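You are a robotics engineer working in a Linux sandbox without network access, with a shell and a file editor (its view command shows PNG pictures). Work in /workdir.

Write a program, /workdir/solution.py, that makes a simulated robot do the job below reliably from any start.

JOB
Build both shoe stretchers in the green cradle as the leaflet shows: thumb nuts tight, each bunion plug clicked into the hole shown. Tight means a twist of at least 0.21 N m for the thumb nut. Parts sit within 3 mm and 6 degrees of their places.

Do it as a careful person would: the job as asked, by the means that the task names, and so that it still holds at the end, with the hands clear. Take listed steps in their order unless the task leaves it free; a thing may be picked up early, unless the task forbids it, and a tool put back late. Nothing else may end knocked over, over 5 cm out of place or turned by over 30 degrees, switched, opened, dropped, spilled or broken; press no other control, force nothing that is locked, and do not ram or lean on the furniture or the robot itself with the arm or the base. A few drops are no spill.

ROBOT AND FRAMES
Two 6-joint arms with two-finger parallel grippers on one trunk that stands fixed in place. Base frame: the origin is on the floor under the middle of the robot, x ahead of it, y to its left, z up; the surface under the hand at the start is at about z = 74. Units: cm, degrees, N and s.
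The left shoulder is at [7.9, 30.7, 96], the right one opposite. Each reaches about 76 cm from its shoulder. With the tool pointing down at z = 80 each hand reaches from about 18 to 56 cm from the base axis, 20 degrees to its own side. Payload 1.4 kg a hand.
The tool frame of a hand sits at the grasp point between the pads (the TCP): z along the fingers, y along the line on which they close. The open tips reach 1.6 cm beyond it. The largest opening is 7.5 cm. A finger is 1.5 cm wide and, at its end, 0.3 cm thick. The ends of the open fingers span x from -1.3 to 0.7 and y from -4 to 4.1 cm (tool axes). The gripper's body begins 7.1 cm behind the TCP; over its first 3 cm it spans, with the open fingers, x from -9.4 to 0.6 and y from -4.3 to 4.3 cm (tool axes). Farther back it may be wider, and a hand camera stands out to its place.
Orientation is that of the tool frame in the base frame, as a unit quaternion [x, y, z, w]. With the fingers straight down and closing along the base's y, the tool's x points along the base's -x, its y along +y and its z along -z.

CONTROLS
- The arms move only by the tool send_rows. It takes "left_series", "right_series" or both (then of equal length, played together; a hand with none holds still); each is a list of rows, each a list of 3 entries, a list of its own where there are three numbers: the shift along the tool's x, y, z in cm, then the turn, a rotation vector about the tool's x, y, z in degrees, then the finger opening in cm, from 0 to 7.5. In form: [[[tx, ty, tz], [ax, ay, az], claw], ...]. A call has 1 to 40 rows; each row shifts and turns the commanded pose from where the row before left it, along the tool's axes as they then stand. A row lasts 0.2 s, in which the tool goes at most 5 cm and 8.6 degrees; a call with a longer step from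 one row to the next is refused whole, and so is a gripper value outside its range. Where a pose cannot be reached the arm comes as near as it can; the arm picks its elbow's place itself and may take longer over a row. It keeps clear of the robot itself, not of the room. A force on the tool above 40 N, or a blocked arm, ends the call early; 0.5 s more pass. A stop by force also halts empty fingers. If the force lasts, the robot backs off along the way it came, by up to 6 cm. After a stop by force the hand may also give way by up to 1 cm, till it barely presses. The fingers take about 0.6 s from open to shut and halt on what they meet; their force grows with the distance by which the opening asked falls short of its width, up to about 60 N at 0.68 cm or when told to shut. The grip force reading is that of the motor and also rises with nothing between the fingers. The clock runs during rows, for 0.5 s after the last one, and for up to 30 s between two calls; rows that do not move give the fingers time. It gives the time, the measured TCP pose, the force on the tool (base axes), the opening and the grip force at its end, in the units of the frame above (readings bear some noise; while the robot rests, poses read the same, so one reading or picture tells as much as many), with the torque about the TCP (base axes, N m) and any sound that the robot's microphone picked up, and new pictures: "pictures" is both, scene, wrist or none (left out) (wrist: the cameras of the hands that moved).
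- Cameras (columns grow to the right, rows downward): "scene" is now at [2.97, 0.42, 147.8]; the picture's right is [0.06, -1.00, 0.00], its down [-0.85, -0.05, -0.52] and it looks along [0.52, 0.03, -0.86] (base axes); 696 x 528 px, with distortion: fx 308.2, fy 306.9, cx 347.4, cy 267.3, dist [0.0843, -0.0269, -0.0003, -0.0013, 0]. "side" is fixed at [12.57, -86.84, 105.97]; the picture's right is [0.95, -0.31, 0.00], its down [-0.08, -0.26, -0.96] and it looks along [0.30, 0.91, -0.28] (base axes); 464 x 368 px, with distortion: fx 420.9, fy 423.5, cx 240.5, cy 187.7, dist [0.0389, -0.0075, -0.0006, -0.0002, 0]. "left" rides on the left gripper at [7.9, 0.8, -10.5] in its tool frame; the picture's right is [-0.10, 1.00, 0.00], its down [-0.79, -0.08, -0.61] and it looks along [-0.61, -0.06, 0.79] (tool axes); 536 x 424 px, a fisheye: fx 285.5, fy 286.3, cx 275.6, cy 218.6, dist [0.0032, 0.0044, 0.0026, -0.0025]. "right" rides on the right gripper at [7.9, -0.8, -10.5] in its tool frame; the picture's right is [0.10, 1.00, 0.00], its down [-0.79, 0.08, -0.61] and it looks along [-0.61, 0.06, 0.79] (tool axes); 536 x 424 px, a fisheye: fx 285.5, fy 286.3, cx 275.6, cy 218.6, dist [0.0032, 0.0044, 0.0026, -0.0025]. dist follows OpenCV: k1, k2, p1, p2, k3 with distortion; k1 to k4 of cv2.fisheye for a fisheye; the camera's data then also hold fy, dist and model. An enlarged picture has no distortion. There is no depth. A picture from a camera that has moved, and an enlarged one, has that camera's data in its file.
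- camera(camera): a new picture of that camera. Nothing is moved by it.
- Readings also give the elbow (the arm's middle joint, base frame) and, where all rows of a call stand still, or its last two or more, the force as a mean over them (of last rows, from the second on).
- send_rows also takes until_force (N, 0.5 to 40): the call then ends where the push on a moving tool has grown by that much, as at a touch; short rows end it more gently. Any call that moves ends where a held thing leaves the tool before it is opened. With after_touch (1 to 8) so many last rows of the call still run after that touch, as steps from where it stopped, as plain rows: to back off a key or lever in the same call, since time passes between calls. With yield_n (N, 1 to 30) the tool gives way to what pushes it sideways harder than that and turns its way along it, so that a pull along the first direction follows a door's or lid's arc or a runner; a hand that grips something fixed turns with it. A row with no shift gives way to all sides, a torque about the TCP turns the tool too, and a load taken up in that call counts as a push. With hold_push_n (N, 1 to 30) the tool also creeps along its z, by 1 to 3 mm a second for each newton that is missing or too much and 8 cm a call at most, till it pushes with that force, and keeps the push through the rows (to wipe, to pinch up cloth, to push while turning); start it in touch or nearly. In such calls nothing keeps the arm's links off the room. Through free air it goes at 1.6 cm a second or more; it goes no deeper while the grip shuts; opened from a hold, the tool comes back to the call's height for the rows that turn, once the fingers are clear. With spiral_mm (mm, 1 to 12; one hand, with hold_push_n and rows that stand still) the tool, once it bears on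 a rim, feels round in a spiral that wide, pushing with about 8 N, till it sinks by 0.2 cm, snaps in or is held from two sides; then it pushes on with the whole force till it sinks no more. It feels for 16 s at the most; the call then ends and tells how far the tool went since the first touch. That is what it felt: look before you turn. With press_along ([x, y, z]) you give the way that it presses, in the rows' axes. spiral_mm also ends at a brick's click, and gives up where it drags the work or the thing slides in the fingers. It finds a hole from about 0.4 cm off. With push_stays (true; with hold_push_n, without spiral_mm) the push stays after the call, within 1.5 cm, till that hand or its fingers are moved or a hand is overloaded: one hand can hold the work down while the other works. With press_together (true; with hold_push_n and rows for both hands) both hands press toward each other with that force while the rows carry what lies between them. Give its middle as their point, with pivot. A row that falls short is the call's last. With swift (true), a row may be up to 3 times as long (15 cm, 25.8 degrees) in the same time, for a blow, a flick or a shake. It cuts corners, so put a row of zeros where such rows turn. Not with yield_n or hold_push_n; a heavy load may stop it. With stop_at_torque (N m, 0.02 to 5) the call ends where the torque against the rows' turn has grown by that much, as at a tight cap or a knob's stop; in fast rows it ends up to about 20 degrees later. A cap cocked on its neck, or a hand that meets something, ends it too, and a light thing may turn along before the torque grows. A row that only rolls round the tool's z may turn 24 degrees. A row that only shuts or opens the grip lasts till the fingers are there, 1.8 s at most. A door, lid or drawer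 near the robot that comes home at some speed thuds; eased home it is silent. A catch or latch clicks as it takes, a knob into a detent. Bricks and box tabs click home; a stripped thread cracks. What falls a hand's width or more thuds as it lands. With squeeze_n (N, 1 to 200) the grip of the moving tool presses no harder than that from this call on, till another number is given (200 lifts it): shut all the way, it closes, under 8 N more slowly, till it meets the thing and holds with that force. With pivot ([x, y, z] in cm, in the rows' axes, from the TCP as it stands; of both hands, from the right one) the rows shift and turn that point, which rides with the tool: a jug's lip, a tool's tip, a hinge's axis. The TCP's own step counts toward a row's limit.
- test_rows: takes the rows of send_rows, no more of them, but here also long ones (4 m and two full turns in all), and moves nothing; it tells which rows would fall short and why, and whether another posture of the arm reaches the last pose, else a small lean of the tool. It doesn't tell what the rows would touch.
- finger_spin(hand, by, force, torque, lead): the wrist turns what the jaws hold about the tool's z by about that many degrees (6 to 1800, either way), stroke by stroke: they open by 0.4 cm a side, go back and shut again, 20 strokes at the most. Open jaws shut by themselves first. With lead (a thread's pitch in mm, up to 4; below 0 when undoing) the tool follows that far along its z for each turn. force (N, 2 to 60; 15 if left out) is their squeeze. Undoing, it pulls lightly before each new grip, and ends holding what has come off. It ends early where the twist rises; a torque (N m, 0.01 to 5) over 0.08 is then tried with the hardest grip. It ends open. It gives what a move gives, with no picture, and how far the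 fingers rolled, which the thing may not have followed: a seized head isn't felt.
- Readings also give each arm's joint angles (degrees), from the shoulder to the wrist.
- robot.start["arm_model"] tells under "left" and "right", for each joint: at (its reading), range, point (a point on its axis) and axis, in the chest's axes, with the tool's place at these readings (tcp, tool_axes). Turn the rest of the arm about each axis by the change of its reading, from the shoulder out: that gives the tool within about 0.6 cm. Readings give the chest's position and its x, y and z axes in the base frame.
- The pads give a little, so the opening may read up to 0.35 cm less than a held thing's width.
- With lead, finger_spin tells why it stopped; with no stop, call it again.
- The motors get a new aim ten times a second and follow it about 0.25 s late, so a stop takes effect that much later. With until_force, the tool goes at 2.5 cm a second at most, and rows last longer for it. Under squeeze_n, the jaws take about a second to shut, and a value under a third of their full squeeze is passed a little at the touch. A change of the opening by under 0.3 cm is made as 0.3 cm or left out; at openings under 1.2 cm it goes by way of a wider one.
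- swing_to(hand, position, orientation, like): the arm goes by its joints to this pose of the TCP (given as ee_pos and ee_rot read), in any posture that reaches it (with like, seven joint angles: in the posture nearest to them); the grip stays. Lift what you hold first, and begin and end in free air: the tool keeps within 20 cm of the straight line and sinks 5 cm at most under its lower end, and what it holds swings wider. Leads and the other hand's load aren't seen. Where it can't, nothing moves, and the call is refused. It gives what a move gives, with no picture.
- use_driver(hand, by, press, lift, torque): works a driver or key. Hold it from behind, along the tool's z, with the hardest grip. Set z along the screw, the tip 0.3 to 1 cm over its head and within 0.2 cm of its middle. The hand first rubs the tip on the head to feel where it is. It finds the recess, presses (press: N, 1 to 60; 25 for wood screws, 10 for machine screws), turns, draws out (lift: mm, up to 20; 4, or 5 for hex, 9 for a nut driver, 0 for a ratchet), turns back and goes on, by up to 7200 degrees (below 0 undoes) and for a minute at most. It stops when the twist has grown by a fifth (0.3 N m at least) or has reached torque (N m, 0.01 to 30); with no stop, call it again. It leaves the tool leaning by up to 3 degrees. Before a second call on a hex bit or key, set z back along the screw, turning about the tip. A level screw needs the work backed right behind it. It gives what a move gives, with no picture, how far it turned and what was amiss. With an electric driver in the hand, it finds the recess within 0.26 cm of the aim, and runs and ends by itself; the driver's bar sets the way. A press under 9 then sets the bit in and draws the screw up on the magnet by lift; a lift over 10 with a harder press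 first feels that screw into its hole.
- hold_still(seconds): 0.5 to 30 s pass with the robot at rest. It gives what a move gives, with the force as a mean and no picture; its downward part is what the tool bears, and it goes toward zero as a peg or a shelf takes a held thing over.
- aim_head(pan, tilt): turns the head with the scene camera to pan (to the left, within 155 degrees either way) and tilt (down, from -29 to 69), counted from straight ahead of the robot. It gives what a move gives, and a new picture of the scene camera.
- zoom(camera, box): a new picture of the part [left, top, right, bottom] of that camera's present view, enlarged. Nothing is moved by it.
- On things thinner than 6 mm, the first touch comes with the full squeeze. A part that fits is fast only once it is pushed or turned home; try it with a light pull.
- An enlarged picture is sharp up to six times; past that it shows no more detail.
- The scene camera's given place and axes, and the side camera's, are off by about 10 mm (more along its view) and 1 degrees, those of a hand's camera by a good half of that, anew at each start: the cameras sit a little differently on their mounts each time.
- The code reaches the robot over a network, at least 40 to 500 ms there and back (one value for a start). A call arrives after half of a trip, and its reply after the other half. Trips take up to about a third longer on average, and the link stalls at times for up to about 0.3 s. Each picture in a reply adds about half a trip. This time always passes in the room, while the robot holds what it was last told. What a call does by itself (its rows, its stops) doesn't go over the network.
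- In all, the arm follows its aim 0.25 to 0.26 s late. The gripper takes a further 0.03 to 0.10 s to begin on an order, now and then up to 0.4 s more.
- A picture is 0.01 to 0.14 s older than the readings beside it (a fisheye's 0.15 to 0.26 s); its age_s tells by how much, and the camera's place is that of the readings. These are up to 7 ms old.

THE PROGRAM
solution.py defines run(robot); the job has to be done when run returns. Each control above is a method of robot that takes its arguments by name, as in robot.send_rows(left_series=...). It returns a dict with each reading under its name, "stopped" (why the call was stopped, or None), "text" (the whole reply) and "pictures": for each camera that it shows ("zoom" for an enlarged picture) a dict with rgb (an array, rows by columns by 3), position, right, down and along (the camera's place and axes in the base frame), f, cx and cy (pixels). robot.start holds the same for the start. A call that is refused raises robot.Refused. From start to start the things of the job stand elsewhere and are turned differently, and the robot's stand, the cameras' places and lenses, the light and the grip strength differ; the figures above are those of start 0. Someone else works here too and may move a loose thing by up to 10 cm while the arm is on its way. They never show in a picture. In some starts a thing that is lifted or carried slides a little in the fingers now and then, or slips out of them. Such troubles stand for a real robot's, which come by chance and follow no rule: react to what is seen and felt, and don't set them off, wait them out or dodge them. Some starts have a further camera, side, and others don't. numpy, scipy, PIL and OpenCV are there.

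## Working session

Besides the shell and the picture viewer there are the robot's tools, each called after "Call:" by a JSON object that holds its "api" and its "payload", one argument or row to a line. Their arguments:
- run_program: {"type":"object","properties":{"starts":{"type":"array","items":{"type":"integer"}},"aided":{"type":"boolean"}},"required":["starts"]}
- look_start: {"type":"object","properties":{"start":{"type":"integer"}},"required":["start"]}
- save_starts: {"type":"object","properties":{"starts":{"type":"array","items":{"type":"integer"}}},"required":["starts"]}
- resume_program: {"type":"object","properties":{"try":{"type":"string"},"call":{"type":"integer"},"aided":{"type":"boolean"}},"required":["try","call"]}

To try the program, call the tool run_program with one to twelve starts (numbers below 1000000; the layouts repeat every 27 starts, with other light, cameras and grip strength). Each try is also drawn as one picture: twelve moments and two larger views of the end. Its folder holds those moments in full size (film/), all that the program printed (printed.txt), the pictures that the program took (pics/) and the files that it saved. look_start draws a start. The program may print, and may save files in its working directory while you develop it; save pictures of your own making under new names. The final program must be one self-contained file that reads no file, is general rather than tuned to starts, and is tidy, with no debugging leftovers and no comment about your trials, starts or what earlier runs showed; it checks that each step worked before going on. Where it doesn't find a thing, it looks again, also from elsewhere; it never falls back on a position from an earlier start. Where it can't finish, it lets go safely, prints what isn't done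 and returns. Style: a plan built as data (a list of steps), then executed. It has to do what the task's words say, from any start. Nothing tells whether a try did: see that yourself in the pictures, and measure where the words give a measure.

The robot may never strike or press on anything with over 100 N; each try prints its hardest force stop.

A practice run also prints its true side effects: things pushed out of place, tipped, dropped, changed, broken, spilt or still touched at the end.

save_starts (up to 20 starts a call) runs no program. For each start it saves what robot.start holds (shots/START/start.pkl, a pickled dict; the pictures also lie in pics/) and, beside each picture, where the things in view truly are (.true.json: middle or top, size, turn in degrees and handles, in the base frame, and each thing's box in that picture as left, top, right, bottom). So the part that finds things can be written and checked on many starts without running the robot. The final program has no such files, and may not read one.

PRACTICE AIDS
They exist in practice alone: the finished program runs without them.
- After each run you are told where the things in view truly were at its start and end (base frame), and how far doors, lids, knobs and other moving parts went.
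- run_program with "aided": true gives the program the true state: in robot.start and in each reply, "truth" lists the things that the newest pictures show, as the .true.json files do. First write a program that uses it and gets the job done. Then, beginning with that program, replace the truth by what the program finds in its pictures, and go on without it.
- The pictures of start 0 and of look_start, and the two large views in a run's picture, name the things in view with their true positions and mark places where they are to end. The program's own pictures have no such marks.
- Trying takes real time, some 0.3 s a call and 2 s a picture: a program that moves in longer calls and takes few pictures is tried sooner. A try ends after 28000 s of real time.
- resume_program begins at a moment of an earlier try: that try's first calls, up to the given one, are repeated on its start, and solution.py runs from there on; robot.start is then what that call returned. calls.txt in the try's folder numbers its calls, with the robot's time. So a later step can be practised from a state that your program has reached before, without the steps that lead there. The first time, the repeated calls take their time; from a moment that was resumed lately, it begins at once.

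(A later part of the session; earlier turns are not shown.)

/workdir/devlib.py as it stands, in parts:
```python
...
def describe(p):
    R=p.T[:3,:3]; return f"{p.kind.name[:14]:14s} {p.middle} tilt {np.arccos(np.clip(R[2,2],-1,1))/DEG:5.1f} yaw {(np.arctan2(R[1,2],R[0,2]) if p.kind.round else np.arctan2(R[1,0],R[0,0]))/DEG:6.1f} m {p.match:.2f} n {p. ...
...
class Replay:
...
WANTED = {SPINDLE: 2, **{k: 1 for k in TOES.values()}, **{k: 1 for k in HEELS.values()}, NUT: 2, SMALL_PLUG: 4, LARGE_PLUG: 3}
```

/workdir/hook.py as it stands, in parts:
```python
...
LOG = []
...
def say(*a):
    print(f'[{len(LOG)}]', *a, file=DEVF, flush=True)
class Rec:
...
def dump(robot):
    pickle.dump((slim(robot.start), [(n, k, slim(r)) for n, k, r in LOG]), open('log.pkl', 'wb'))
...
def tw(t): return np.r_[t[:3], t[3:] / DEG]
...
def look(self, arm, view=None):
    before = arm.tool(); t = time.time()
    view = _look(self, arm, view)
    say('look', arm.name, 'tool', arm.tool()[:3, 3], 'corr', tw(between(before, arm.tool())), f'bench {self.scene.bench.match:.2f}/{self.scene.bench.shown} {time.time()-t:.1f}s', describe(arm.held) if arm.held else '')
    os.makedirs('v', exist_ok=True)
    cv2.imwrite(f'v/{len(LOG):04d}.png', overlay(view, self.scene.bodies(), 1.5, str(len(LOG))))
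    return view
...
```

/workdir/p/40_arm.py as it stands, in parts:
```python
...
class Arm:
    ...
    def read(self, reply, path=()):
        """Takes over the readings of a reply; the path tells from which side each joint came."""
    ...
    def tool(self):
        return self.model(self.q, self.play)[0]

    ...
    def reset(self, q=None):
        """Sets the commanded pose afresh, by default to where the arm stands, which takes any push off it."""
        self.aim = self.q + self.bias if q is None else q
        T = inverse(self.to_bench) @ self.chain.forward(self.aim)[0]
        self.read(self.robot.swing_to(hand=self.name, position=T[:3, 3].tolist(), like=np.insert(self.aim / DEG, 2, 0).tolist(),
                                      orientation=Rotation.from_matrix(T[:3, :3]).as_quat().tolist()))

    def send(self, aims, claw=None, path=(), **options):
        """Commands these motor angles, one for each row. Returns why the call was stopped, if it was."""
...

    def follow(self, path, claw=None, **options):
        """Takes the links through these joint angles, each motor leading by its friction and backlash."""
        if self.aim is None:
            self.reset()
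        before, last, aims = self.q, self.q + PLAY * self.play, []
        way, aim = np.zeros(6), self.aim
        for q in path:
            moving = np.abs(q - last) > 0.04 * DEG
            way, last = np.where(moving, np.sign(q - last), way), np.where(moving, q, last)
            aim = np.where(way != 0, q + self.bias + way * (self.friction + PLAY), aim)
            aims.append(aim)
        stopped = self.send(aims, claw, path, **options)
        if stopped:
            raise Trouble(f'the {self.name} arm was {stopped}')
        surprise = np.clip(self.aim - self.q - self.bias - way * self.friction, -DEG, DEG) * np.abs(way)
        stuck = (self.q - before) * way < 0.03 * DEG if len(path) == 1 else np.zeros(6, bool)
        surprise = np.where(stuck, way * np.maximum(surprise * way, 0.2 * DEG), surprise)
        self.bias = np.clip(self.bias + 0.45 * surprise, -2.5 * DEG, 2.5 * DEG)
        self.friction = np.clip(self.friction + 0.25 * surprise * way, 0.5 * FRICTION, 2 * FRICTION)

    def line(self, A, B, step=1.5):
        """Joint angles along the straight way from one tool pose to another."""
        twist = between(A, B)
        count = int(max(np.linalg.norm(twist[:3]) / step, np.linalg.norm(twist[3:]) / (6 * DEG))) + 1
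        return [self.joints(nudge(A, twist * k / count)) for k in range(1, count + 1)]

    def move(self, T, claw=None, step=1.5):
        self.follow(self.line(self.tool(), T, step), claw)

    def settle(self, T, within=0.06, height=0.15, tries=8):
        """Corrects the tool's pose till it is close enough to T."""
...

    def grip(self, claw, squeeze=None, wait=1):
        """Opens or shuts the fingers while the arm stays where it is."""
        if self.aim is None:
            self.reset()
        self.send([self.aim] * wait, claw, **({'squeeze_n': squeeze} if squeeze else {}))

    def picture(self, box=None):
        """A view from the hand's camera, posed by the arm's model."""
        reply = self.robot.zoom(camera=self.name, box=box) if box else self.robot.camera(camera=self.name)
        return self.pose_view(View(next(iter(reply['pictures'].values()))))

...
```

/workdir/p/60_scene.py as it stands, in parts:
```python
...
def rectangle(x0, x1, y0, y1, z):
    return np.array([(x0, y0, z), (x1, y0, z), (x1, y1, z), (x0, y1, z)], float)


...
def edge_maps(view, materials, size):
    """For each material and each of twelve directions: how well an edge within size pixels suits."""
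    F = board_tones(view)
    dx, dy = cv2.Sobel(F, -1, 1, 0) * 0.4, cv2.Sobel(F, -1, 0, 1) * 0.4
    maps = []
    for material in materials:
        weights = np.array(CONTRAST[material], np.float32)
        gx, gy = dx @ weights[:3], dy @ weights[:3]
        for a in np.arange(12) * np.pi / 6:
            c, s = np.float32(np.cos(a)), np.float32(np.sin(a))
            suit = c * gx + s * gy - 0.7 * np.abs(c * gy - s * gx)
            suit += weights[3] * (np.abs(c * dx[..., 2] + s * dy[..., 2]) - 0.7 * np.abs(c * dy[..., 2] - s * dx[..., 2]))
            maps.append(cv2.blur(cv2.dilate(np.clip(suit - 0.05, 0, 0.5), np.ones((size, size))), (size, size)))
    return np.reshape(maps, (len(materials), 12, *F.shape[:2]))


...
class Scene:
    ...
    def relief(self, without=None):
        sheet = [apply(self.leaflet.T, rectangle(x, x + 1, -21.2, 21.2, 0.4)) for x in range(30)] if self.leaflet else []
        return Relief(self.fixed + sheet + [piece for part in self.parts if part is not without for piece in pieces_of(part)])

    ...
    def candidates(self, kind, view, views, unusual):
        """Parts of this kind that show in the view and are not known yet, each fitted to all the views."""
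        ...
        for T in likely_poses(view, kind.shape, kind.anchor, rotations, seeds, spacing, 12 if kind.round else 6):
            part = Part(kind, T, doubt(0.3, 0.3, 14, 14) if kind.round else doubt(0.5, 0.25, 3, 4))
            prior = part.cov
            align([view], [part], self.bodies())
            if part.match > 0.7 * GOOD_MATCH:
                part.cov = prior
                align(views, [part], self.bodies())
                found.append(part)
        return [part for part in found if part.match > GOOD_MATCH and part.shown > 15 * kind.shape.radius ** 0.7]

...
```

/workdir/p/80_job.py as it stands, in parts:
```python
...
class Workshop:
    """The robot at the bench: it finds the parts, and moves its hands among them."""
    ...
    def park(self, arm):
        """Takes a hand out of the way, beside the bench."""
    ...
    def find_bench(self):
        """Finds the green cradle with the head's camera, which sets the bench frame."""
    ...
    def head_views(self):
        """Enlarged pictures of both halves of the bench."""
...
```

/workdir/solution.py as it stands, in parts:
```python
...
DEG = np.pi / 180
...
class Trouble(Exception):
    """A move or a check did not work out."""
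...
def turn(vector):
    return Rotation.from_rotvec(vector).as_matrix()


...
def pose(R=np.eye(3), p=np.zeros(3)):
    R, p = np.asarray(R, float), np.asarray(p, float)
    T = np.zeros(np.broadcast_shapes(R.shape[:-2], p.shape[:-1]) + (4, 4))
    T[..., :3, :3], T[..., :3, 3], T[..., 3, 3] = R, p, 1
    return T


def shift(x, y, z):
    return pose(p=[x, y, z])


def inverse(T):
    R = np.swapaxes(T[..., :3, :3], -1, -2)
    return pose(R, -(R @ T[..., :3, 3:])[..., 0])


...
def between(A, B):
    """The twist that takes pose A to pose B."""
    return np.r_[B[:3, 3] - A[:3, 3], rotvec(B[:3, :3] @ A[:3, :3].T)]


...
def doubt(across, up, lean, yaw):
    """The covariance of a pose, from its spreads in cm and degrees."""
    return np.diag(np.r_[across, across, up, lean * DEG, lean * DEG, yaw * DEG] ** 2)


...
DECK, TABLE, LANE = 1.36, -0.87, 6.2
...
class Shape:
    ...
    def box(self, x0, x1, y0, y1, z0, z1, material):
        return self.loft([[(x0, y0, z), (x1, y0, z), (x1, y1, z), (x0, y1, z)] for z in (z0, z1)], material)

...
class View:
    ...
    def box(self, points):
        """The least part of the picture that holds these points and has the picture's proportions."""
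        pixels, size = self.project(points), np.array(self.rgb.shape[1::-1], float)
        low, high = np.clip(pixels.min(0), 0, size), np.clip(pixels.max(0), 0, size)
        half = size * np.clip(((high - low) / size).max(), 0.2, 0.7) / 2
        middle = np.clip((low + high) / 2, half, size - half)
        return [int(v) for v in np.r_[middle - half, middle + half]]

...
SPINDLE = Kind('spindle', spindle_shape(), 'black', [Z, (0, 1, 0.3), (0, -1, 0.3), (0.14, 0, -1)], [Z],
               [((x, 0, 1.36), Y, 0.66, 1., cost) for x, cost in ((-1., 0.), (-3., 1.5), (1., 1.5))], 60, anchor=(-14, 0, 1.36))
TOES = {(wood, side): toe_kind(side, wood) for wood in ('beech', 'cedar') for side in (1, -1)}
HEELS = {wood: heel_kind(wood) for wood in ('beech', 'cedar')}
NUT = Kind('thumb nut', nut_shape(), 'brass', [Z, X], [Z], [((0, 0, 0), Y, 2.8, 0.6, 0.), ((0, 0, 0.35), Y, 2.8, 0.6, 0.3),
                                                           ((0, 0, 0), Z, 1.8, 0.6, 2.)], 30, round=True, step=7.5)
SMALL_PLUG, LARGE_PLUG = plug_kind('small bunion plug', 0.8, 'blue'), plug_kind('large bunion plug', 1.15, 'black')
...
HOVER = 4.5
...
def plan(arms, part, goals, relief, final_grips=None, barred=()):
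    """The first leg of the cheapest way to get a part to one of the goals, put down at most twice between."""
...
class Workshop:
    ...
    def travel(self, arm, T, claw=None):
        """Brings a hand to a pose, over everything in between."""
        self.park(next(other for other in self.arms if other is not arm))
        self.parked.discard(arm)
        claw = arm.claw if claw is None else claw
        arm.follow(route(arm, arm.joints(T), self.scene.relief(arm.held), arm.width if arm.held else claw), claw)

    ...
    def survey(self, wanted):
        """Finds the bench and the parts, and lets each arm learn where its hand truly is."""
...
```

View /workdir/viz/m.png

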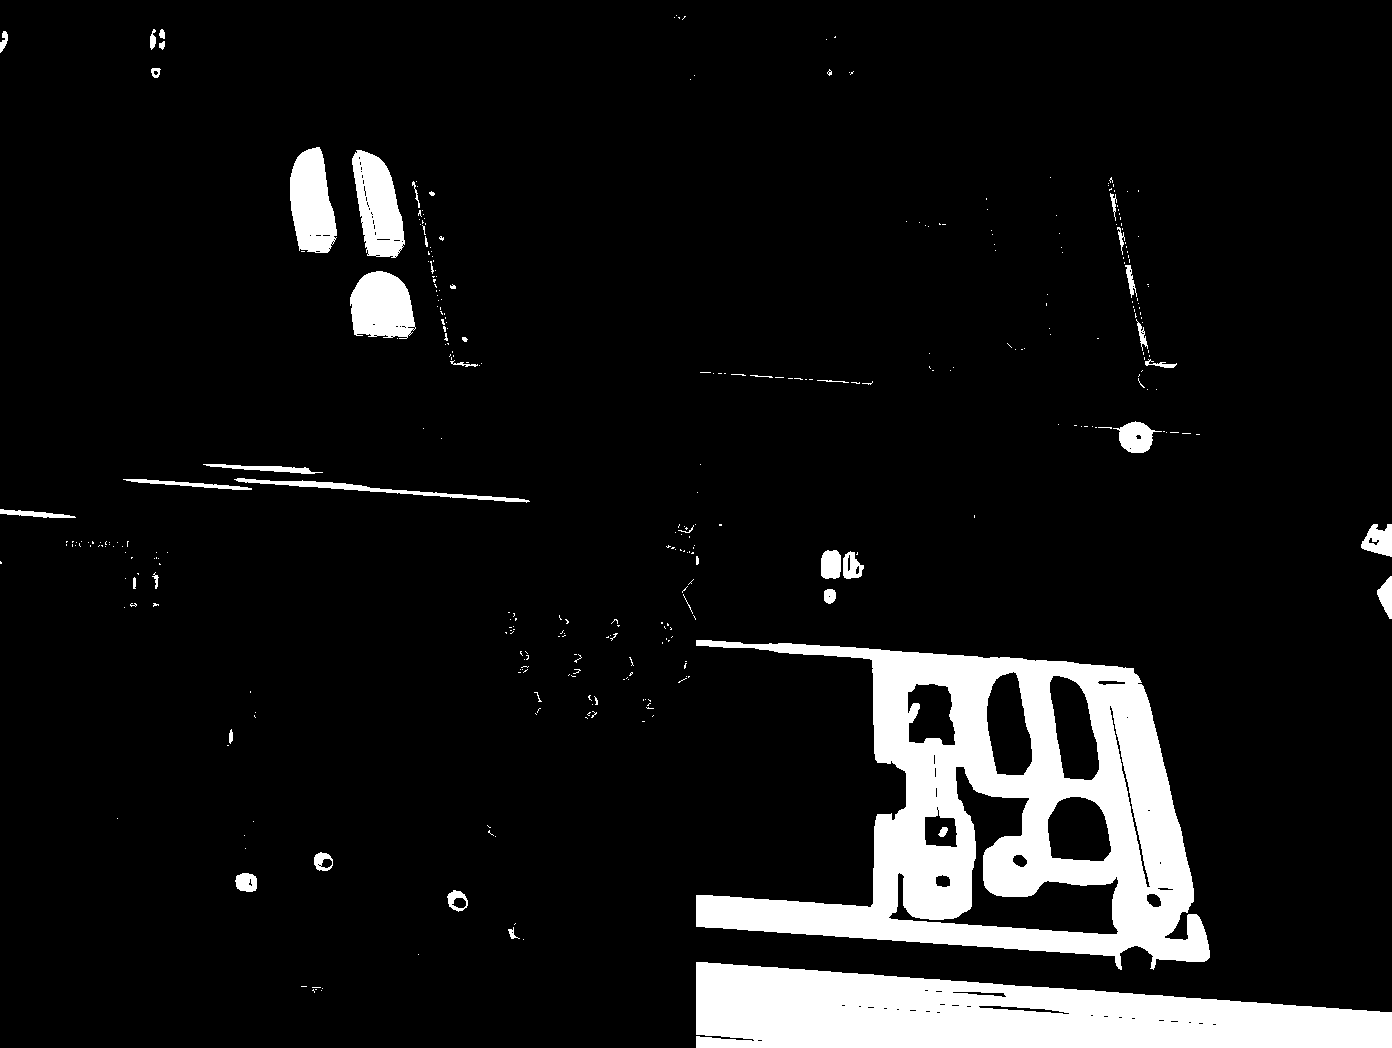

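```bash
cd /workdir; sed -i 's/gx, gy = dx @ weights\[:3\], dy @ weights\[:3\]/gx, gy = -dx @ weights[:3], -dy @ weights[:3]/' p/60_scene.py; cat > t1.py <<'EOF'
exec(open('devlib.py').read())
r=Replay(9); w=Workshop(r); t=time.time()
for a in w.arms: w.park(a)
w.find_bench(); print(time.time()-t, w.scene.leaflet.match)
views=w.head_views(); print(time.time()-t)
for v in views:
  for k in WANTED:
    t=time.time()
    for p in w.scene.candidates(k,v,views,False): print(describe(p))
    print('--',k.name,round(time.time()-t,1))
EOF
python t1.py
```

```text
0.664910078048706 0.7462997038297623
0.8765766620635986
spindle        [-0.51 18.42  3.26] tilt   0.5 yaw    0.1 m 0.57 n 431
-- spindle 1.0
left beech toe [ 7.69 34.27  1.76] tilt   0.6 yaw    0.0 m 0.71 n 213
left beech toe [ 7.69 27.2   1.68] tilt  10.3 yaw    1.1 m 0.53 n 212
-- left beech toe half 1.3
right beech to [ 7.7  26.58  1.72] tilt   0.5 yaw    0.1 m 0.79 n 138
right beech to [ 7.54 33.41  1.89] tilt   4.6 yaw   -1.2 m 0.57 n 152
-- right beech toe half 1.4
-- left cedar toe half 0.5
-- right cedar toe half 0.5
beech heel blo [-13.3   27.05   1.27] tilt   1.8 yaw  113.1 m 0.75 n 90
beech heel blo [ 5.52 40.21  2.66] tilt   3.2 yaw  -47.9 m 0.44 n 97
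beech heel blo [ 6.98 37.81  1.36] tilt   1.4 yaw   60.8 m 0.46 n 67
-- beech heel block 1.2
-- cedar heel block 0.4
thumb nut      [ 7.19 43.27  1.6 ] tilt  44.3 yaw   45.8 m 0.55 n 51
thumb nut      [ 7.04 42.85  1.2 ] tilt 103.4 yaw   85.4 m 0.57 n 45
thumb nut      [ 6.99 42.98  1.29] tilt  40.6 yaw -149.5 m 0.54 n 48
thumb nut      [ 5.91 42.08  2.59] tilt  70.3 yaw   48.7 m 0.57 n 52
thumb nut      [ 5.92 42.11  2.6 ] tilt  76.3 yaw  152.8 m 0.49 n 58
thumb nut      [ 5.9  42.09  2.58] tilt 102.2 yaw  -26.1 m 0.50 n 58
thumb nut      [ 8.7  44.5   0.64] tilt  93.2 yaw -140.5 m 0.50 n 54
thumb nut      [ 8.69 44.5   0.64] tilt  87.1 yaw   39.3 m 0.51 n 54
thumb nut      [ 1.34 26.83  1.44] tilt  55.9 yaw   -5.7 m 0.45 n 53
-- thumb nut 0.6
small bunion p [-12.61  42.39   1.01] tilt  12.4 yaw  173.2 m 0.81 n 23
small bunion p [19.77 22.78  0.02] tilt 141.8 yaw   19.0 m 0.67 n 30
small bunion p [19.87 22.83  0.14] tilt  84.6 yaw -154.5 m 0.82 n 19
small bunion p [20.1  22.89  0.2 ] tilt 134.3 yaw -159.7 m 0.77 n 29
small bunion p [-12.51  42.58   1.05] tilt 165.0 yaw  -78.8 m 0.61 n 40
small bunion p [-12.6   42.38   1.04] tilt 152.9 yaw   44.8 m 0.62 n 39
-- small bunion plug 0.3
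large bunion p [-9.   36.93  1.07] tilt 146.0 yaw   47.9 m 0.72 n 48
large bunion p [-8.89 36.97  1.17] tilt 159.5 yaw  165.2 m 0.63 n 51
large bunion p [-9.07 36.85  1.2 ] tilt 146.1 yaw   47.3 m 0.74 n 48
large bunion p [-12.8   18.36   1.1 ] tilt 150.7 yaw   21.2 m 0.52 n 50
large bunion p [-12.86  18.42   1.09] tilt 153.5 yaw   37.5 m 0.49 n 49
large bunion p [-12.79  18.59   1.16] tilt 144.5 yaw  -62.5 m 0.46 n 51
-- large bunion plug 0.4
spindle        [ -0.38 -18.5    3.05] tilt   0.3 yaw   -0.0 m 0.58 n 335
-- spindle 0.9
-- left beech toe half 1.3
right beech to [-23.12 -18.64   0.6 ] tilt   5.2 yaw   86.2 m 0.49 n 253
right beech to [-23.2  -13.72   0.68] tilt  10.4 yaw   89.6 m 0.44 n 249
-- right beech toe half 1.4
left cedar toe [  7.68 -26.59   1.77] tilt   1.0 yaw   -0.0 m 0.82 n 129
left cedar toe [  7.57 -33.53   1.85] tilt   6.6 yaw    1.5 m 0.67 n 142
left cedar toe [  5.74 -34.32   1.74] tilt   6.8 yaw -177.7 m 0.49 n 172
left cedar toe [  9.55 -26.55   1.69] tilt   4.8 yaw   -2.3 m 0.48 n 140
left cedar toe [  8.05 -34.29   1.83] tilt   1.1 yaw -174.6 m 0.43 n 170
-- left cedar toe half 0.6
right cedar to [  7.73 -34.32   1.71] tilt   0.2 yaw   -0.1 m 0.83 n 181
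right cedar to [  7.59 -26.76   2.01] tilt   1.7 yaw    1.6 m 0.43 n 191
right cedar to [  7.96 -26.53   1.9 ] tilt   1.0 yaw -176.6 m 0.46 n 136
right cedar to [  9.53 -34.31   1.65] tilt   3.1 yaw   -1.1 m 0.47 n 164
right cedar to [  5.17 -26.72   1.79] tilt   4.4 yaw -173.5 m 0.55 n 127
-- right cedar toe half 0.6
beech heel blo [  6.81 -38.89   2.65] tilt   2.7 yaw  125.2 m 0.42 n 114
-- beech heel block 1.0
cedar heel blo [ -5.49 -32.64   1.45] tilt   0.8 yaw  179.7 m 0.83 n 124
cedar heel blo [ -5.6  -32.63   1.38] tilt   6.6 yaw    2.9 m 0.46 n 89
cedar heel blo [  5.59 -35.65   1.36] tilt   4.4 yaw   95.7 m 0.42 n 100
-- cedar heel block 0.5
thumb nut      [-18.98 -36.3    0.37] tilt  17.7 yaw -140.0 m 0.73 n 64
thumb nut      [-18.96 -36.34   0.45] tilt  91.5 yaw -112.9 m 0.49 n 51
thumb nut      [-18.96 -36.33   0.43] tilt  95.1 yaw   80.8 m 0.49 n 55
-- thumb nut 0.4
small bunion p [-14.96 -45.35   0.08] tilt 153.8 yaw -134.7 m 0.71 n 36
small bunion p [ -3.92 -45.1    0.2 ] tilt  89.3 yaw -129.6 m 0.71 n 31
small bunion p [-14.86 -45.4    0.03] tilt  93.7 yaw  162.8 m 0.82 n 25
small bunion p [ -3.99 -45.18   0.19] tilt  43.7 yaw  176.7 m 0.67 n 19
small bunion p [ -4.01 -45.38   0.02] tilt 152.8 yaw   32.0 m 0.58 n 34
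small bunion p [-15.1  -45.28   0.12] tilt 141.1 yaw  -46.2 m 0.64 n 34
-- small bunion plug 0.3
large bunion p [ -9.89 -26.28   1.18] tilt 148.9 yaw  -38.8 m 0.76 n 40
large bunion p [ -9.82 -26.22   1.15] tilt  45.8 yaw -145.7 m 0.86 n 25
large bunion p [ -9.77 -26.29   1.28] tilt 157.5 yaw -163.0 m 0.70 n 43
large bunion p [-12.79 -18.39   1.2 ] tilt 153.4 yaw   -9.3 m 0.56 n 43
large bunion p [-12.84 -18.67   1.23] tilt 150.5 yaw  -38.0 m 0.56 n 44
large bunion p [-12.87 -18.5    1.16] tilt   7.6 yaw   53.1 m 0.72 n 26
large bunion p [-13.02 -38.81   1.12] tilt  71.4 yaw -179.7 m 0.82 n 27
large bunion p [-13.11 -38.88   1.  ] tilt 147.0 yaw  -52.8 m 0.71 n 40
large bunion p [-13.03 -38.8    1.01] tilt  46.7 yaw -156.9 m 0.82 n 27
-- large bunion plug 0.4
```

```bash
cd /workdir; python - <<'EOF'
s=open('/workdir/p/40_arm.py').read()
s=s.replace('''    def grip(self, claw, squeeze=None, wait=1):''','''    def press(self, force, seconds=1., spiral=None):
        """Pushes straight down, feeling round for a hole if a spiral's width in mm is given."""
        if self.aim is None:
            self.reset()
        options = {'spiral_mm': spiral} if spiral else {}
        self.send([self.aim] * round(seconds * 5), hold_push_n=force, press_along=(-self.tool()[2, :3]).tolist(), **options)

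    def grip(self, claw, squeeze=None, wait=1):''')
s=s.replace('''    def follow(self, path, claw=None, **options):
        """Takes the links through these joint angles, each motor leading by its friction and backlash."""''','''    def follow(self, path, claw=None, free=True):
        """Takes the links through these joint angles, each motor leading by its friction and backlash.

        From a move through free air the arm also learns how much lead it needs.
        """''')
s=s.replace('''        stopped = self.send(aims, claw, path, **options)
        if stopped:
            raise Trouble(f'the {self.name} arm was {stopped}')
''','''        stopped = self.send(aims, claw, path)
        if stopped:
            raise Trouble(f'the {self.name} arm stopped: {stopped}')
        if not free:
            return
''')
s=s.replace('''    def move(self, T, claw=None, step=1.5):
        self.follow(self.line(self.tool(), T, step), claw)
''','''    def move(self, T, claw=None, step=1.5, free=True):
        self.follow(self.line(self.tool(), T, step), claw, free)
''')
open('/workdir/p/40_arm.py','w').write(s)
EOF
cat > e2.py <<'EOF'
WANTED = {SPINDLE: 2, **{k: 1 for k in TOES.values()}, **{k: 1 for k in HEELS.values()}, NUT: 2, SMALL_PLUG: 4, LARGE_PLUG: 3}
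def up(h): return shift(0, 0, h)
def extra(arm): return arm.reply['text'].split('head pan')[1].split('\n', 1)[1:] , arm.reply['text'].split('clock')[0], arm.reply[arm.name + '_ft_force']
def fetch(w, part, goals):
    t = time.time(); leg = plan(w.arms, part, goals, w.scene.relief(part)); arm, grip = leg.arm, part.kind.grips[leg.grip]
    say('plan', part.kind.name, arm.name, leg.final, 'lean', np.arccos(-(leg.start @ grip.tool)[2, 2]) / DEG, grip.tool[:3, 3], round(time.time() - t, 1))
    part.T = leg.start
    w.travel(arm, up(HOVER) @ part.T @ grip.tool, grip.opening)
    say('hover miss', tw(between(arm.tool(), up(HOVER) @ part.T @ grip.tool)))
    part.cov = part.cov + doubt(0.1, 0.03, 0.5, 1)
    w.look(arm); say(describe(part))
    arm.move(up(2.5) @ part.T @ grip.tool)
    say('2.5 miss', tw(between(arm.tool(), up(2.5) @ part.T @ grip.tool)))
    arm.move(part.T @ grip.tool, step=0.8, free=False)
    say('grasp miss', tw(between(arm.tool(), part.T @ grip.tool)))
    w.look(arm); say(describe(part))
    say('grasp miss', tw(between(arm.tool(), part.T @ grip.tool)))
    arm.grip(0, part.kind.squeeze, 6); say('width', arm.width, grip.width, extra(arm))
    arm.held = part; part.in_hand = inverse(arm.tool()) @ part.T
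    arm.move(up(HOVER) @ arm.tool(), free=False)
    part.cov = doubt(0.15, 0.15, 2, 2); before = part.in_hand
    w.look(arm); say('in hand', tw(between(before, part.in_hand)), 'vs plan', tw(between(inverse(grip.tool), part.in_hand)), arm.width)
    return leg
def insert(w, leg, goal, depth, force):
    arm = leg.arm; part = arm.held
    at = lambda h: up(h) @ goal() @ inverse(part.in_hand)
    miss = lambda: tw(between(goal(), arm.tool() @ part.in_hand))
    w.travel(arm, at(depth + 2)); say('arrived', miss())
    part.cov = doubt(0.1, 0.1, 1, 1); before = part.in_hand
    w.look(arm); say('seen', miss(), 'slip', tw(between(before, part.in_hand)))
    arm.move(at(depth + 0.4), step=0.6); say('lowered', miss())
    for k in range(2):
        w.look(arm); say('seen', miss())
        n = len(LOG); ok = arm.settle(at(depth + 0.35)); say('settle', ok, len(LOG) - n, miss())
    w.look(arm); say('seen', miss())
    arm.move(at(max(depth - 0.7, -0.1)), step=0.2, free=False); say('entered', miss(), extra(arm))
    w.look(arm); say('seen', miss())
    blocked = miss()[2] > depth - 0.25
    if not blocked and depth > 1:
        arm.move(at(0), step=0.4, free=False); say('down', miss(), extra(arm))
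    arm.press(force, 2, 3 if blocked else None); say('pressed', blocked, miss(), extra(arm))
    arm.reset(); say('reset', miss(), extra(arm))
    w.look(arm); say('seen', miss())
    arm.grip(part.kind.grips[leg.grip].opening, wait=3); arm.held = None
    part.T = goal(); part.cov = doubt(0.1, 0.1, 1, 1)
    arm.move(up(HOVER) @ arm.tool(), free=False)
    w.look(arm); say('final', tw(between(goal(), part.T)), describe(part))
def run(robot):
    robot = Rec(robot)
    try:
        w = Workshop(robot); t = time.time()
        views = w.survey(WANTED)
        for p in w.scene.parts: say(describe(p))
        R = w.arms[1]
        for tgt in [(-18.98, -36.4, 0.2), (-14.9, -45.4, 0), (-9.85, -26.3, 1.1), (-3.9, -45.2, 0)]:
            for lean in (-25, 30):
                tgt = np.array(tgt); Rm = turn(-25 * DEG * Z) @ turn(-lean * DEG * Y) @ np.diag([-1., 1, -1])
                T = pose(Rm, tgt + (0, 0, 6.)) @ shift(-1, 0, 0)
                try: w.travel(R, T, 7.5)
                except Trouble as e: say(e); continue
                v = w.look(R); R.picture(v.box(tgt + rectangle(-2, 2, -2, 2, 0)))
        S = sorted([p for p in w.scene.parts if p.kind is SPINDLE], key=lambda p: -p.T[1, 3])
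        for sp, y in zip(S, (LANE, -LANE)):
            G = shift(0, y, DECK)
            insert(w, fetch(w, sp, G[None]), lambda: G, 0.55, 6)
        for (wood, side), kind in TOES.items():
            sp = S[wood == 'cedar']; goal = lambda: sp.T @ shift(8.64, side * 2.6, 0.52)
            insert(w, fetch(w, [p for p in w.scene.parts if p.kind is kind][0], goal()[None]), goal, 3.29, 12)
        for wood, kind in HEELS.items():
            sp = S[wood == 'cedar']; goal = lambda: sp.T @ shift(-9.4, 0, 2.1)
            insert(w, fetch(w, [p for p in w.scene.parts if p.kind is kind][0], goal()[None]), goal, 4.25, 12)
        for a in w.arms: w.park(a)
    except Exception:
        say(traceback.format_exc()); print(traceback.format_exc()[-600:])
    dump(robot)
EOF
sed -i 's/return \[part for part in found if part.match > GOOD_MATCH and/return [part for part in found if part.match > (GOOD_MATCH if kind is SPINDLE else 0.55) and/' p/60_scene.py
cat p/[0-9]*.py hook.py e2.py > solution.py
```

```text
(no output)
```

Call:
{"api": "run_program", "payload": {
  "starts": [0],
  "aided": true
}}

```text
start 0: the program ran to its end; ended at 427 s after 309 calls; force stops 0; side effects: none; picture: runs/010_start0/film.png
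truly, at the start (base frame, cm): stretcher spindle middle [50.0, 23.0, 78.1], turned 0.0 degrees; left beech toe half middle [58.1, 38.9, 76.7], turned 0.0 degrees; right beech toe half middle [58.1, 31.2, 76.7], turned 0.0 degrees; beech heel block middle [37.1, 31.6, 76.3], turned 113.0 degrees; stretcher spindle middle [50.0, -14.0, 78.1], turned 0.0 degrees; left cedar toe half middle [58.1, -22.1, 76.7], turned 0.0 degrees; right cedar toe half middle [58.1, -29.8, 76.7], turned 0.0 degrees; cedar heel block middle [44.9, -28.2, 76.3], turned 180.0 degrees; thumb nut middle [57.6, 47.8, 75.8], turned -92.0 degrees; thumb nut middle [31.5, -32.1, 75.0], turned -165.0 degrees; small bunion plug middle [70.6, 27.5, 75.1], turned -8.0 degrees; small bunion plug middle [37.9, 46.9, 75.7], turned -17.0 degrees; small bunion plug middle [46.7, -40.8, 74.8], turned -131.0 degrees; small bunion plug middle [35.6, -41.0, 74.8], turned -109.0 degrees; large bunion plug middle [41.3, 41.4, 76.0], turned -60.0 degrees; large bunion plug middle [37.2, -34.3, 76.0], turned 93.0 degrees
truly, at the end (base frame, cm): stretcher spindle middle [49.1, 10.7, 79.5], turned 0.0 degrees; left beech toe half middle [59.2, 13.3, 78.7], turned 0.0 degrees; right beech toe half middle [59.2, 8.1, 78.7], turned 0.0 degrees; beech heel block middle [41.3, 10.7, 79.9], turned 0.0 degrees; stretcher spindle middle [49.1, -1.8, 79.7], turned 1.0 degrees; left cedar toe half middle [60.3, 4.9, 78.1], turned 15.0 degrees; right cedar toe half middle [59.2, -4.1, 78.7], turned 1.0 degrees; cedar heel block middle [43.4, 4.6, 77.7], turned -2.0 degrees; thumb nut middle [57.6, 47.8, 75.8], turned -92.0 degrees; thumb nut middle [31.5, -32.1, 75.0], turned -165.0 degrees; small bunion plug middle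 [70.6, 27.5, 75.1], turned -8.0 degrees; small bunion plug middle [37.9, 47.0, 75.7], turned -17.0 degrees; small bunion plug middle [46.7, -40.8, 74.8], turned -131.0 degrees; small bunion plug middle [35.6, -41.0, 74.8], turned -109.0 degrees; large bunion plug middle [41.3, 41.4, 76.0], turned -60.0 degrees; large bunion plug middle [37.2, -34.3, 76.0], turned 93.0 degrees
```

```bash
cd /workdir/runs/010_start0; grep -v "look " dev.txt | sed -n '17,150p' | cut -c1-260
```

```text
[20] large bunion p [-13.17 -38.71   1.19] tilt  34.3 yaw -160.8 m 0.84 n 26
[38] the right arm does not reach that far
[41] plan spindle left True lean 9.952330722477864 [-1.12  0.    2.05] 0.1
[43] hover miss [-0.31  0.06 -0.23 -0.15  0.71 -0.19]
[44] spindle        [-0.55 18.49  3.16] tilt   0.2 yaw   -0.0 m 0.51 n 327
[45] 2.5 miss [ 0.07 -0.15  0.19 -0.01 -0.33  0.14]
[46] grasp miss [ 0.17 -0.13 -0.17 -0.06 -0.18 -0.  ]
[47] spindle        [-0.49 18.52  3.13] tilt   0.3 yaw    0.2 m 0.52 n 399
[47] grasp miss [ 0.3  -0.25 -0.15 -0.33 -0.35  0.06]
[48] width 0.73 0.66 ([], '', [2.8, 0.6, 3.6])
[50] in hand [-0.03  0.1   0.01  0.4  -0.37  0.5 ] vs plan [-0.29 -0.21  0.17  0.85 -0.63  0.37] 0.73
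[51] arrived [-0.35 -0.03  2.03 -0.01  0.54  0.08]
[52] seen [-0.67  0.03  2.05  0.14  1.45  0.54] slip [ 0.13  0.15 -0.08 -0.04  0.85 -0.64]
[53] lowered [-0.4  -0.17  0.79  0.38  0.7  -0.52]
[54] seen [-0.41 -0.08  0.74  0.22  0.86 -0.31]
[62] settle False 8 [ 0.29 -0.07  1.03 -0.43 -0.4   0.06]
[63] seen [ 0.27 -0.22  1.08 -0.7  -0.15  0.03]
[66] settle True 3 [ 0.01 -0.04  0.77  0.1  -0.36 -0.52]
[67] seen [-0.05  0.04  0.73  0.07  0.01 -0.51]
[68] entered [-0.1  -0.07  0.11  0.12 -0.   -0.25] ([], '', [0.6, 0.6, 3.7])
[69] seen [-0.06 -0.02  0.13  0.16  0.03 -0.06]
[70] pressed False [-0.05 -0.04  0.04  0.15  0.01 -0.06] ([], '', [-0.1, 0.9, 6.3])
[71] reset [-0.07  0.01  0.06  0.16  0.07 -0.04] ([], '', [-1.3, 0.4, -3.2])
[72] seen [-0.06 -0.02  0.14  0.15  0.06 -0.03]
[75] final [ 0.03 -0.    0.04  0.56 -0.15 -0.03] spindle        [-1.49  6.17  4.57] tilt   0.6 yaw   -0.0 m 0.46 n 330
[75] plan spindle right True lean 19.839443332922517 [-1.24  0.    2.02] 0.1
[77] hover miss [ 0.05  0.05  0.03  0.21  0.   -0.03]
[78] spindle        [ -0.53 -18.49   3.16] tilt   0.5 yaw   -0.2 m 0.53 n 381
[79] 2.5 miss [ 0.08 -0.19 -0.06  0.02  0.34 -0.19]
[80] grasp miss [-0.12  0.01 -0.12  0.03  0.14 -0.04]
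[81] spindle        [ -0.53 -18.49   3.2 ] tilt   0.0 yaw   -0.3 m 0.53 n 492
[81] grasp miss [-0.2   0.19 -0.09  0.47  0.39  0.04]
[82] width 0.74 0.66 ([], '', [-0.5, 0.1, 3.0])
[84] in hand [ 0.01 -0.13 -0.01 -0.34 -0.14  0.46] vs plan [ 0.24 -0.03  0.01 -0.45  0.22  0.73] 0.74
[85] arrived [-0.52 -0.24  1.62 -0.43  1.25 -0.18]
[86] seen [-0.56 -0.33  1.54 -0.64  1.57  0.1 ] slip [ 0.04 -0.01  0.    0.15  0.18 -0.23]
[87] lowered [-0.29  0.07  0.81 -0.56  0.55  0.2 ]
[88] seen [-0.24  0.02  0.79 -0.52  0.58  0.06]
[92] settle True 4 [-0.   -0.03  0.93  0.1  -0.03  0.15]
[93] seen [ 0.01 -0.11  0.89  0.19  0.05  0.28]
[96] settle True 3 [ 0.03 -0.    0.78  0.27 -0.23  0.36]
[97] seen [ 0.03  0.02  0.78  0.39 -0.22  0.29]
[98] entered [-0.13  0.02  0.38 -0.03 -0.05  0.19] ([], '', [-3.1, -4.2, -0.9])
[99] seen [-0.06  0.03  0.41  0.11 -0.16  0.15]
[100] pressed True [-0.06  0.08 -0.05 -1.72 -2.08  0.1 ] ([], '', [4.3, 0.3, 7.7])
[101] reset [ 0.04 -0.02  0.1  -1.94 -2.34  0.02] ([], '', [-3.2, -2.5, -3.0])
[102] seen [ 0.07 -0.18  0.14 -2.09 -2.52  0.66]
[105] final [ 0.07  0.08  0.15  2.97 -0.98  0.79] spindle        [-1.5  -6.31  4.66] tilt   3.1 yaw    0.8 m 0.42 n 343
[105] plan left beech toe half left True lean 19.936000135151712 [-0.24 -0.01  1.96] 0.1
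[107] hover miss [-0.28  0.19 -0.7  -0.09  0.77  0.13]
[108] left beech toe [ 7.62 34.34  1.78] tilt   0.1 yaw   -0.1 m 0.72 n 311
[109] 2.5 miss [-0.06 -0.03 -0.14  0.21  0.4   0.01]
[110] grasp miss [-0.03 -0.01 -0.19 -0.25 -0.04  0.19]
[111] left beech toe [ 7.63 34.33  1.77] tilt   0.2 yaw   -0.0 m 0.79 n 335
[111] grasp miss [-0.   -0.14 -0.22 -0.5  -0.2  -0.01]
[112] width 3.58 3.57 ([], '', [-1.8, -0.7, 3.7])
[114] in hand [ 0.    0.08 -0.01  0.27  0.02 -0.6 ] vs plan [ 0.08 -0.07  0.2   0.73 -0.17 -0.8 ] 3.58
[115] arrived [ 0.01 -0.06  5.03  0.07  0.14 -0.25]
[116] seen [-0.41 -0.02  5.01  0.3   0.05 -0.41] slip [ 0.    0.01 -0.01 -0.12 -0.01  0.02]
[117] lowered [ 0.08 -0.01  3.97  0.04 -0.07 -0.08]
[118] seen [ 0.04 -0.02  3.93  0.09 -0.08 -0.04]
[126] settle False 8 [-0.22 -0.05  3.41  0.11  0.5   0.04]
[127] seen [-0.21 -0.07  3.42  0.16  0.61 -0.1 ]
[135] settle False 8 [-0.1   0.11  3.58  0.24  0.21 -0.17]
[136] seen [-0.1   0.18  3.59  0.35  0.31 -0.16]
[137] entered [-0.17  0.07  3.19  0.53  0.41 -0.36] ([], '', [5.2, -1.9, 5.6])
[138] seen [-0.2   0.16  3.22  0.57  0.75 -0.15]
[139] stopped send_rows stopped in row 10 (left hand): it sank and bears again, or is held from two sides; the commanded pose is now the measured one
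[139] pressed True [ 0.04  0.04  0.1   0.6   0.17 -0.04] (['stopped in row 10 (left hand): it sank and bears again, or is held from two sides; the commanded pose is now the measured one'], '', [-3.3, 1.1, 0.3])
[140] reset [ 0.09  0.04  0.23  0.58  0.12 -0.03] ([], '', [4.5, -1.3, -0.9])
[141] seen [ 0.04  0.03  0.17  0.58  0.38 -0.14]
[144] final [ 0.02  0.01  0.01 -0.24  0.17  0.04] left beech toe [8.68 8.7  3.81] tilt   0.2 yaw   -0.0 m 0.84 n 299
[144] plan right beech toe half left True lean 30.185247952381747 [0.75 0.01 2.37] 0.1
[145] hover miss [ 0.01 -0.14 -0.11  0.07  0.05 -0.12]
[146] right beech to [ 7.67 26.6   1.77] tilt   0.5 yaw   -0.1 m 0.76 n 287
[147] 2.5 miss [-0.09 -0.36 -0.27 -0.27  0.27 -0.49]
[148] grasp miss [ 0.01  0.18 -0.03  0.08 -0.04  0.43]
[149] right beech to [ 7.66 26.62  1.76] tilt   0.3 yaw   -0.2 m 0.67 n 346
[149] grasp miss [-0.04  0.3  -0.13  0.25  0.24  0.49]
[150] width 3.55 3.57 ([], '', [3.4, 0.6, 1.9])
[152] in hand [ 0.02 -0.39 -0.08  1.45 -0.08  2.31] vs plan [ 0.07 -0.02 -0.07  0.95  0.14  1.76] 3.55
[153] arrived [-0.33 -0.41  5.08 -0.06  0.39 -0.8 ]
[154] seen [-0.42 -0.41  5.   -0.23  0.72 -1.2 ] slip [ 0.02 -0.01 -0.01  0.19  0.13 -0.01]
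[155] lowered [-0.11  0.23  3.48  0.07  0.47  0.1 ]
[156] seen [ 0.02  0.19  3.57 -0.03  0.27  0.21]
[160] settle True 4 [-0.06 -0.05  3.59 -0.23  0.24  0.04]
[161] seen [-0.06 -0.11  3.59 -0.29  0.17  0.01]
[169] settle False 8 [-0.03  0.18  3.37 -0.08  0.42 -0.02]
[170] seen [-0.02  0.17  3.36 -0.05  0.34 -0.  ]
[171] entered [-0.02  0.06  3.09  0.63 -0.07  0.18] ([], '', [2.9, -1.1, 3.9])
[172] seen [0.06 0.19 3.22 0.62 0.29 0.58]
[173] stopped send_rows stopped in row 10 (left hand): it sank and bears again, or is held from two sides; the commanded pose is now the measured one
[173] pressed True [ 0.09  0.04  0.64  0.97 -0.17  0.51] (['stopped in row 10 (left hand): it sank and bears again, or is held from two sides; the commanded pose is now the measured one'], '', [-0.2, -0.7, 0.6])
[174] reset [ 0.09  0.05  0.62  0.97 -0.17  0.53] ([], '', [-1.4, 0.9, -0.8])
[175] seen [ 0.03 -0.03  0.64  1.05 -0.1   0.74]
[178] final [-0.03 -0.02  0.05  0.03 -0.14  0.96] right beech to [8.59 3.51 3.82] tilt   0.4 yaw    0.8 m 0.84 n 222
[178] plan left cedar toe half right True lean 39.99298847916978 [-0.62 -0.01  2.28] 0.1
[180] hover miss [-0.16  0.52 -0.07  0.22 -0.05  0.17]
[181] left cedar toe [  7.64 -26.64   1.79] tilt   0.0 yaw   -0.1 m 0.82 n 286
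[182] 2.5 miss [-0.08  0.07  0.05  0.12  0.04  0.24]
[183] grasp miss [ 0.08 -0.17  0.1   0.18 -0.42 -0.61]
[184] left cedar toe [  7.63 -26.62   1.79] tilt   0.0 yaw    0.0 m 0.74 n 293
[184] grasp miss [ 0.01 -0.06  0.08  0.12 -0.31 -0.3 ]
[185] width 3.58 3.57 ([], '', [-2.7, -0.9, 1.5])
[187] in hand [-0.02  0.14 -0.02 -0.54 -0.16 -0.92] vs plan [ 0.02  0.04 -0.14 -0.36  0.06 -0.64] 3.58
[188] arrived [-0.18  0.17  5.04 -0.1   0.48  0.28]
[189] seen [-0.22  0.26  5.08  0.07  0.64  0.59] slip [ 0.01  0.02 -0.   -0.2   0.06 -0.11]
[190] lowered [ 0.15 -0.69  3.4  -0.3   0.63 -0.66]
[191] seen [ 0.15 -0.58  3.34 -0.27  0.67 -0.64]
[199] settle False 8 [ 0.11  0.04  3.72  0.2  -0.25 -0.03]
[200] seen [ 0.24 -0.06  3.8   0.28 -0.19 -0.05]
[208] settle False 8 [-0.04  0.16  3.53 -0.23 -0.05  0.22]
[209] seen [-0.01  0.06  3.44 -0.31  0.04  0.23]
[210] entered [-0.01  0.35  3.26 -0.11 -0.43  0.41] ([], '', [6.2, 2.9, 3.4])
[211] seen [ 0.1   0.15  3.27 -0.17 -0.33  0.09]
[212] pressed True [ 1.56  1.    2.72  1.85 -4.85 -0.44] ([], '', [1.6, 0.1, 7.1])
[213] reset [ 1.64  0.92  2.83  1.68 -5.09 -0.65] ([], '', [1.9, 0.0, -1.0])
[214] seen [ 1.71  0.8   2.92  1.49 -5.27 -0.94]
[217] final [-0.03  0.02 -0.06 -0.14  1.09 -0.24] left cedar toe [ 8.53 -3.5   4.27] tilt   5.2 yaw    0.8 m 0.11 n 154
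[217] plan right cedar toe half right True lean 30.12579013851346 [0.75 0.01 2.37] 0.1
[218] hover miss [-0.16 -0.19 -0.95 -0.23  1.2   0.06]
[219] right cedar to [  7.66 -34.31   1.76] tilt   0.5 yaw   -0.2 m 0.84 n 261
[220] 2.5 miss [-0.28  0.14 -0.92  0.02  1.2   0.26]
[221] grasp miss [-0.11 -0.59 -0.22  0.08  0.26 -0.79]
[222] right cedar to [  7.63 -34.25   1.77] tilt   0.2 yaw    0.5 m 0.75 n 357
[222] grasp miss [-0.14 -0.45 -0.19 -0.15  0.54 -0.06]
[223] width 3.56 3.57 ([], '', [-1.9, -0.1, 1.1])
[225] in hand [-0.02  0.46  0.   -0.14 -0.05 -0.47] vs plan [ 0.21 -0.02  0.06  0.07  0.49 -0.4 ] 3.56
[226] arrived [-0.65  0.66  5.21 -0.04  0.47  0.63]
[227] seen [-0.72  0.75  5.16  0.05  0.43  0.71] slip [ 0.   -0.   -0.02 -0.03 -0.01  0.04]
[228] lowered [-0.46 -0.37  3.13 -0.52  1.26 -0.04]
[229] seen [-0.44 -0.39  3.13 -0.52  1.5   0.19]
[237] settle False 8 [ 0.18  0.28  3.85  0.11 -0.43 -0.03]
[238] seen [ 0.16  0.15  3.7   0.04  0.06 -0.45]
```

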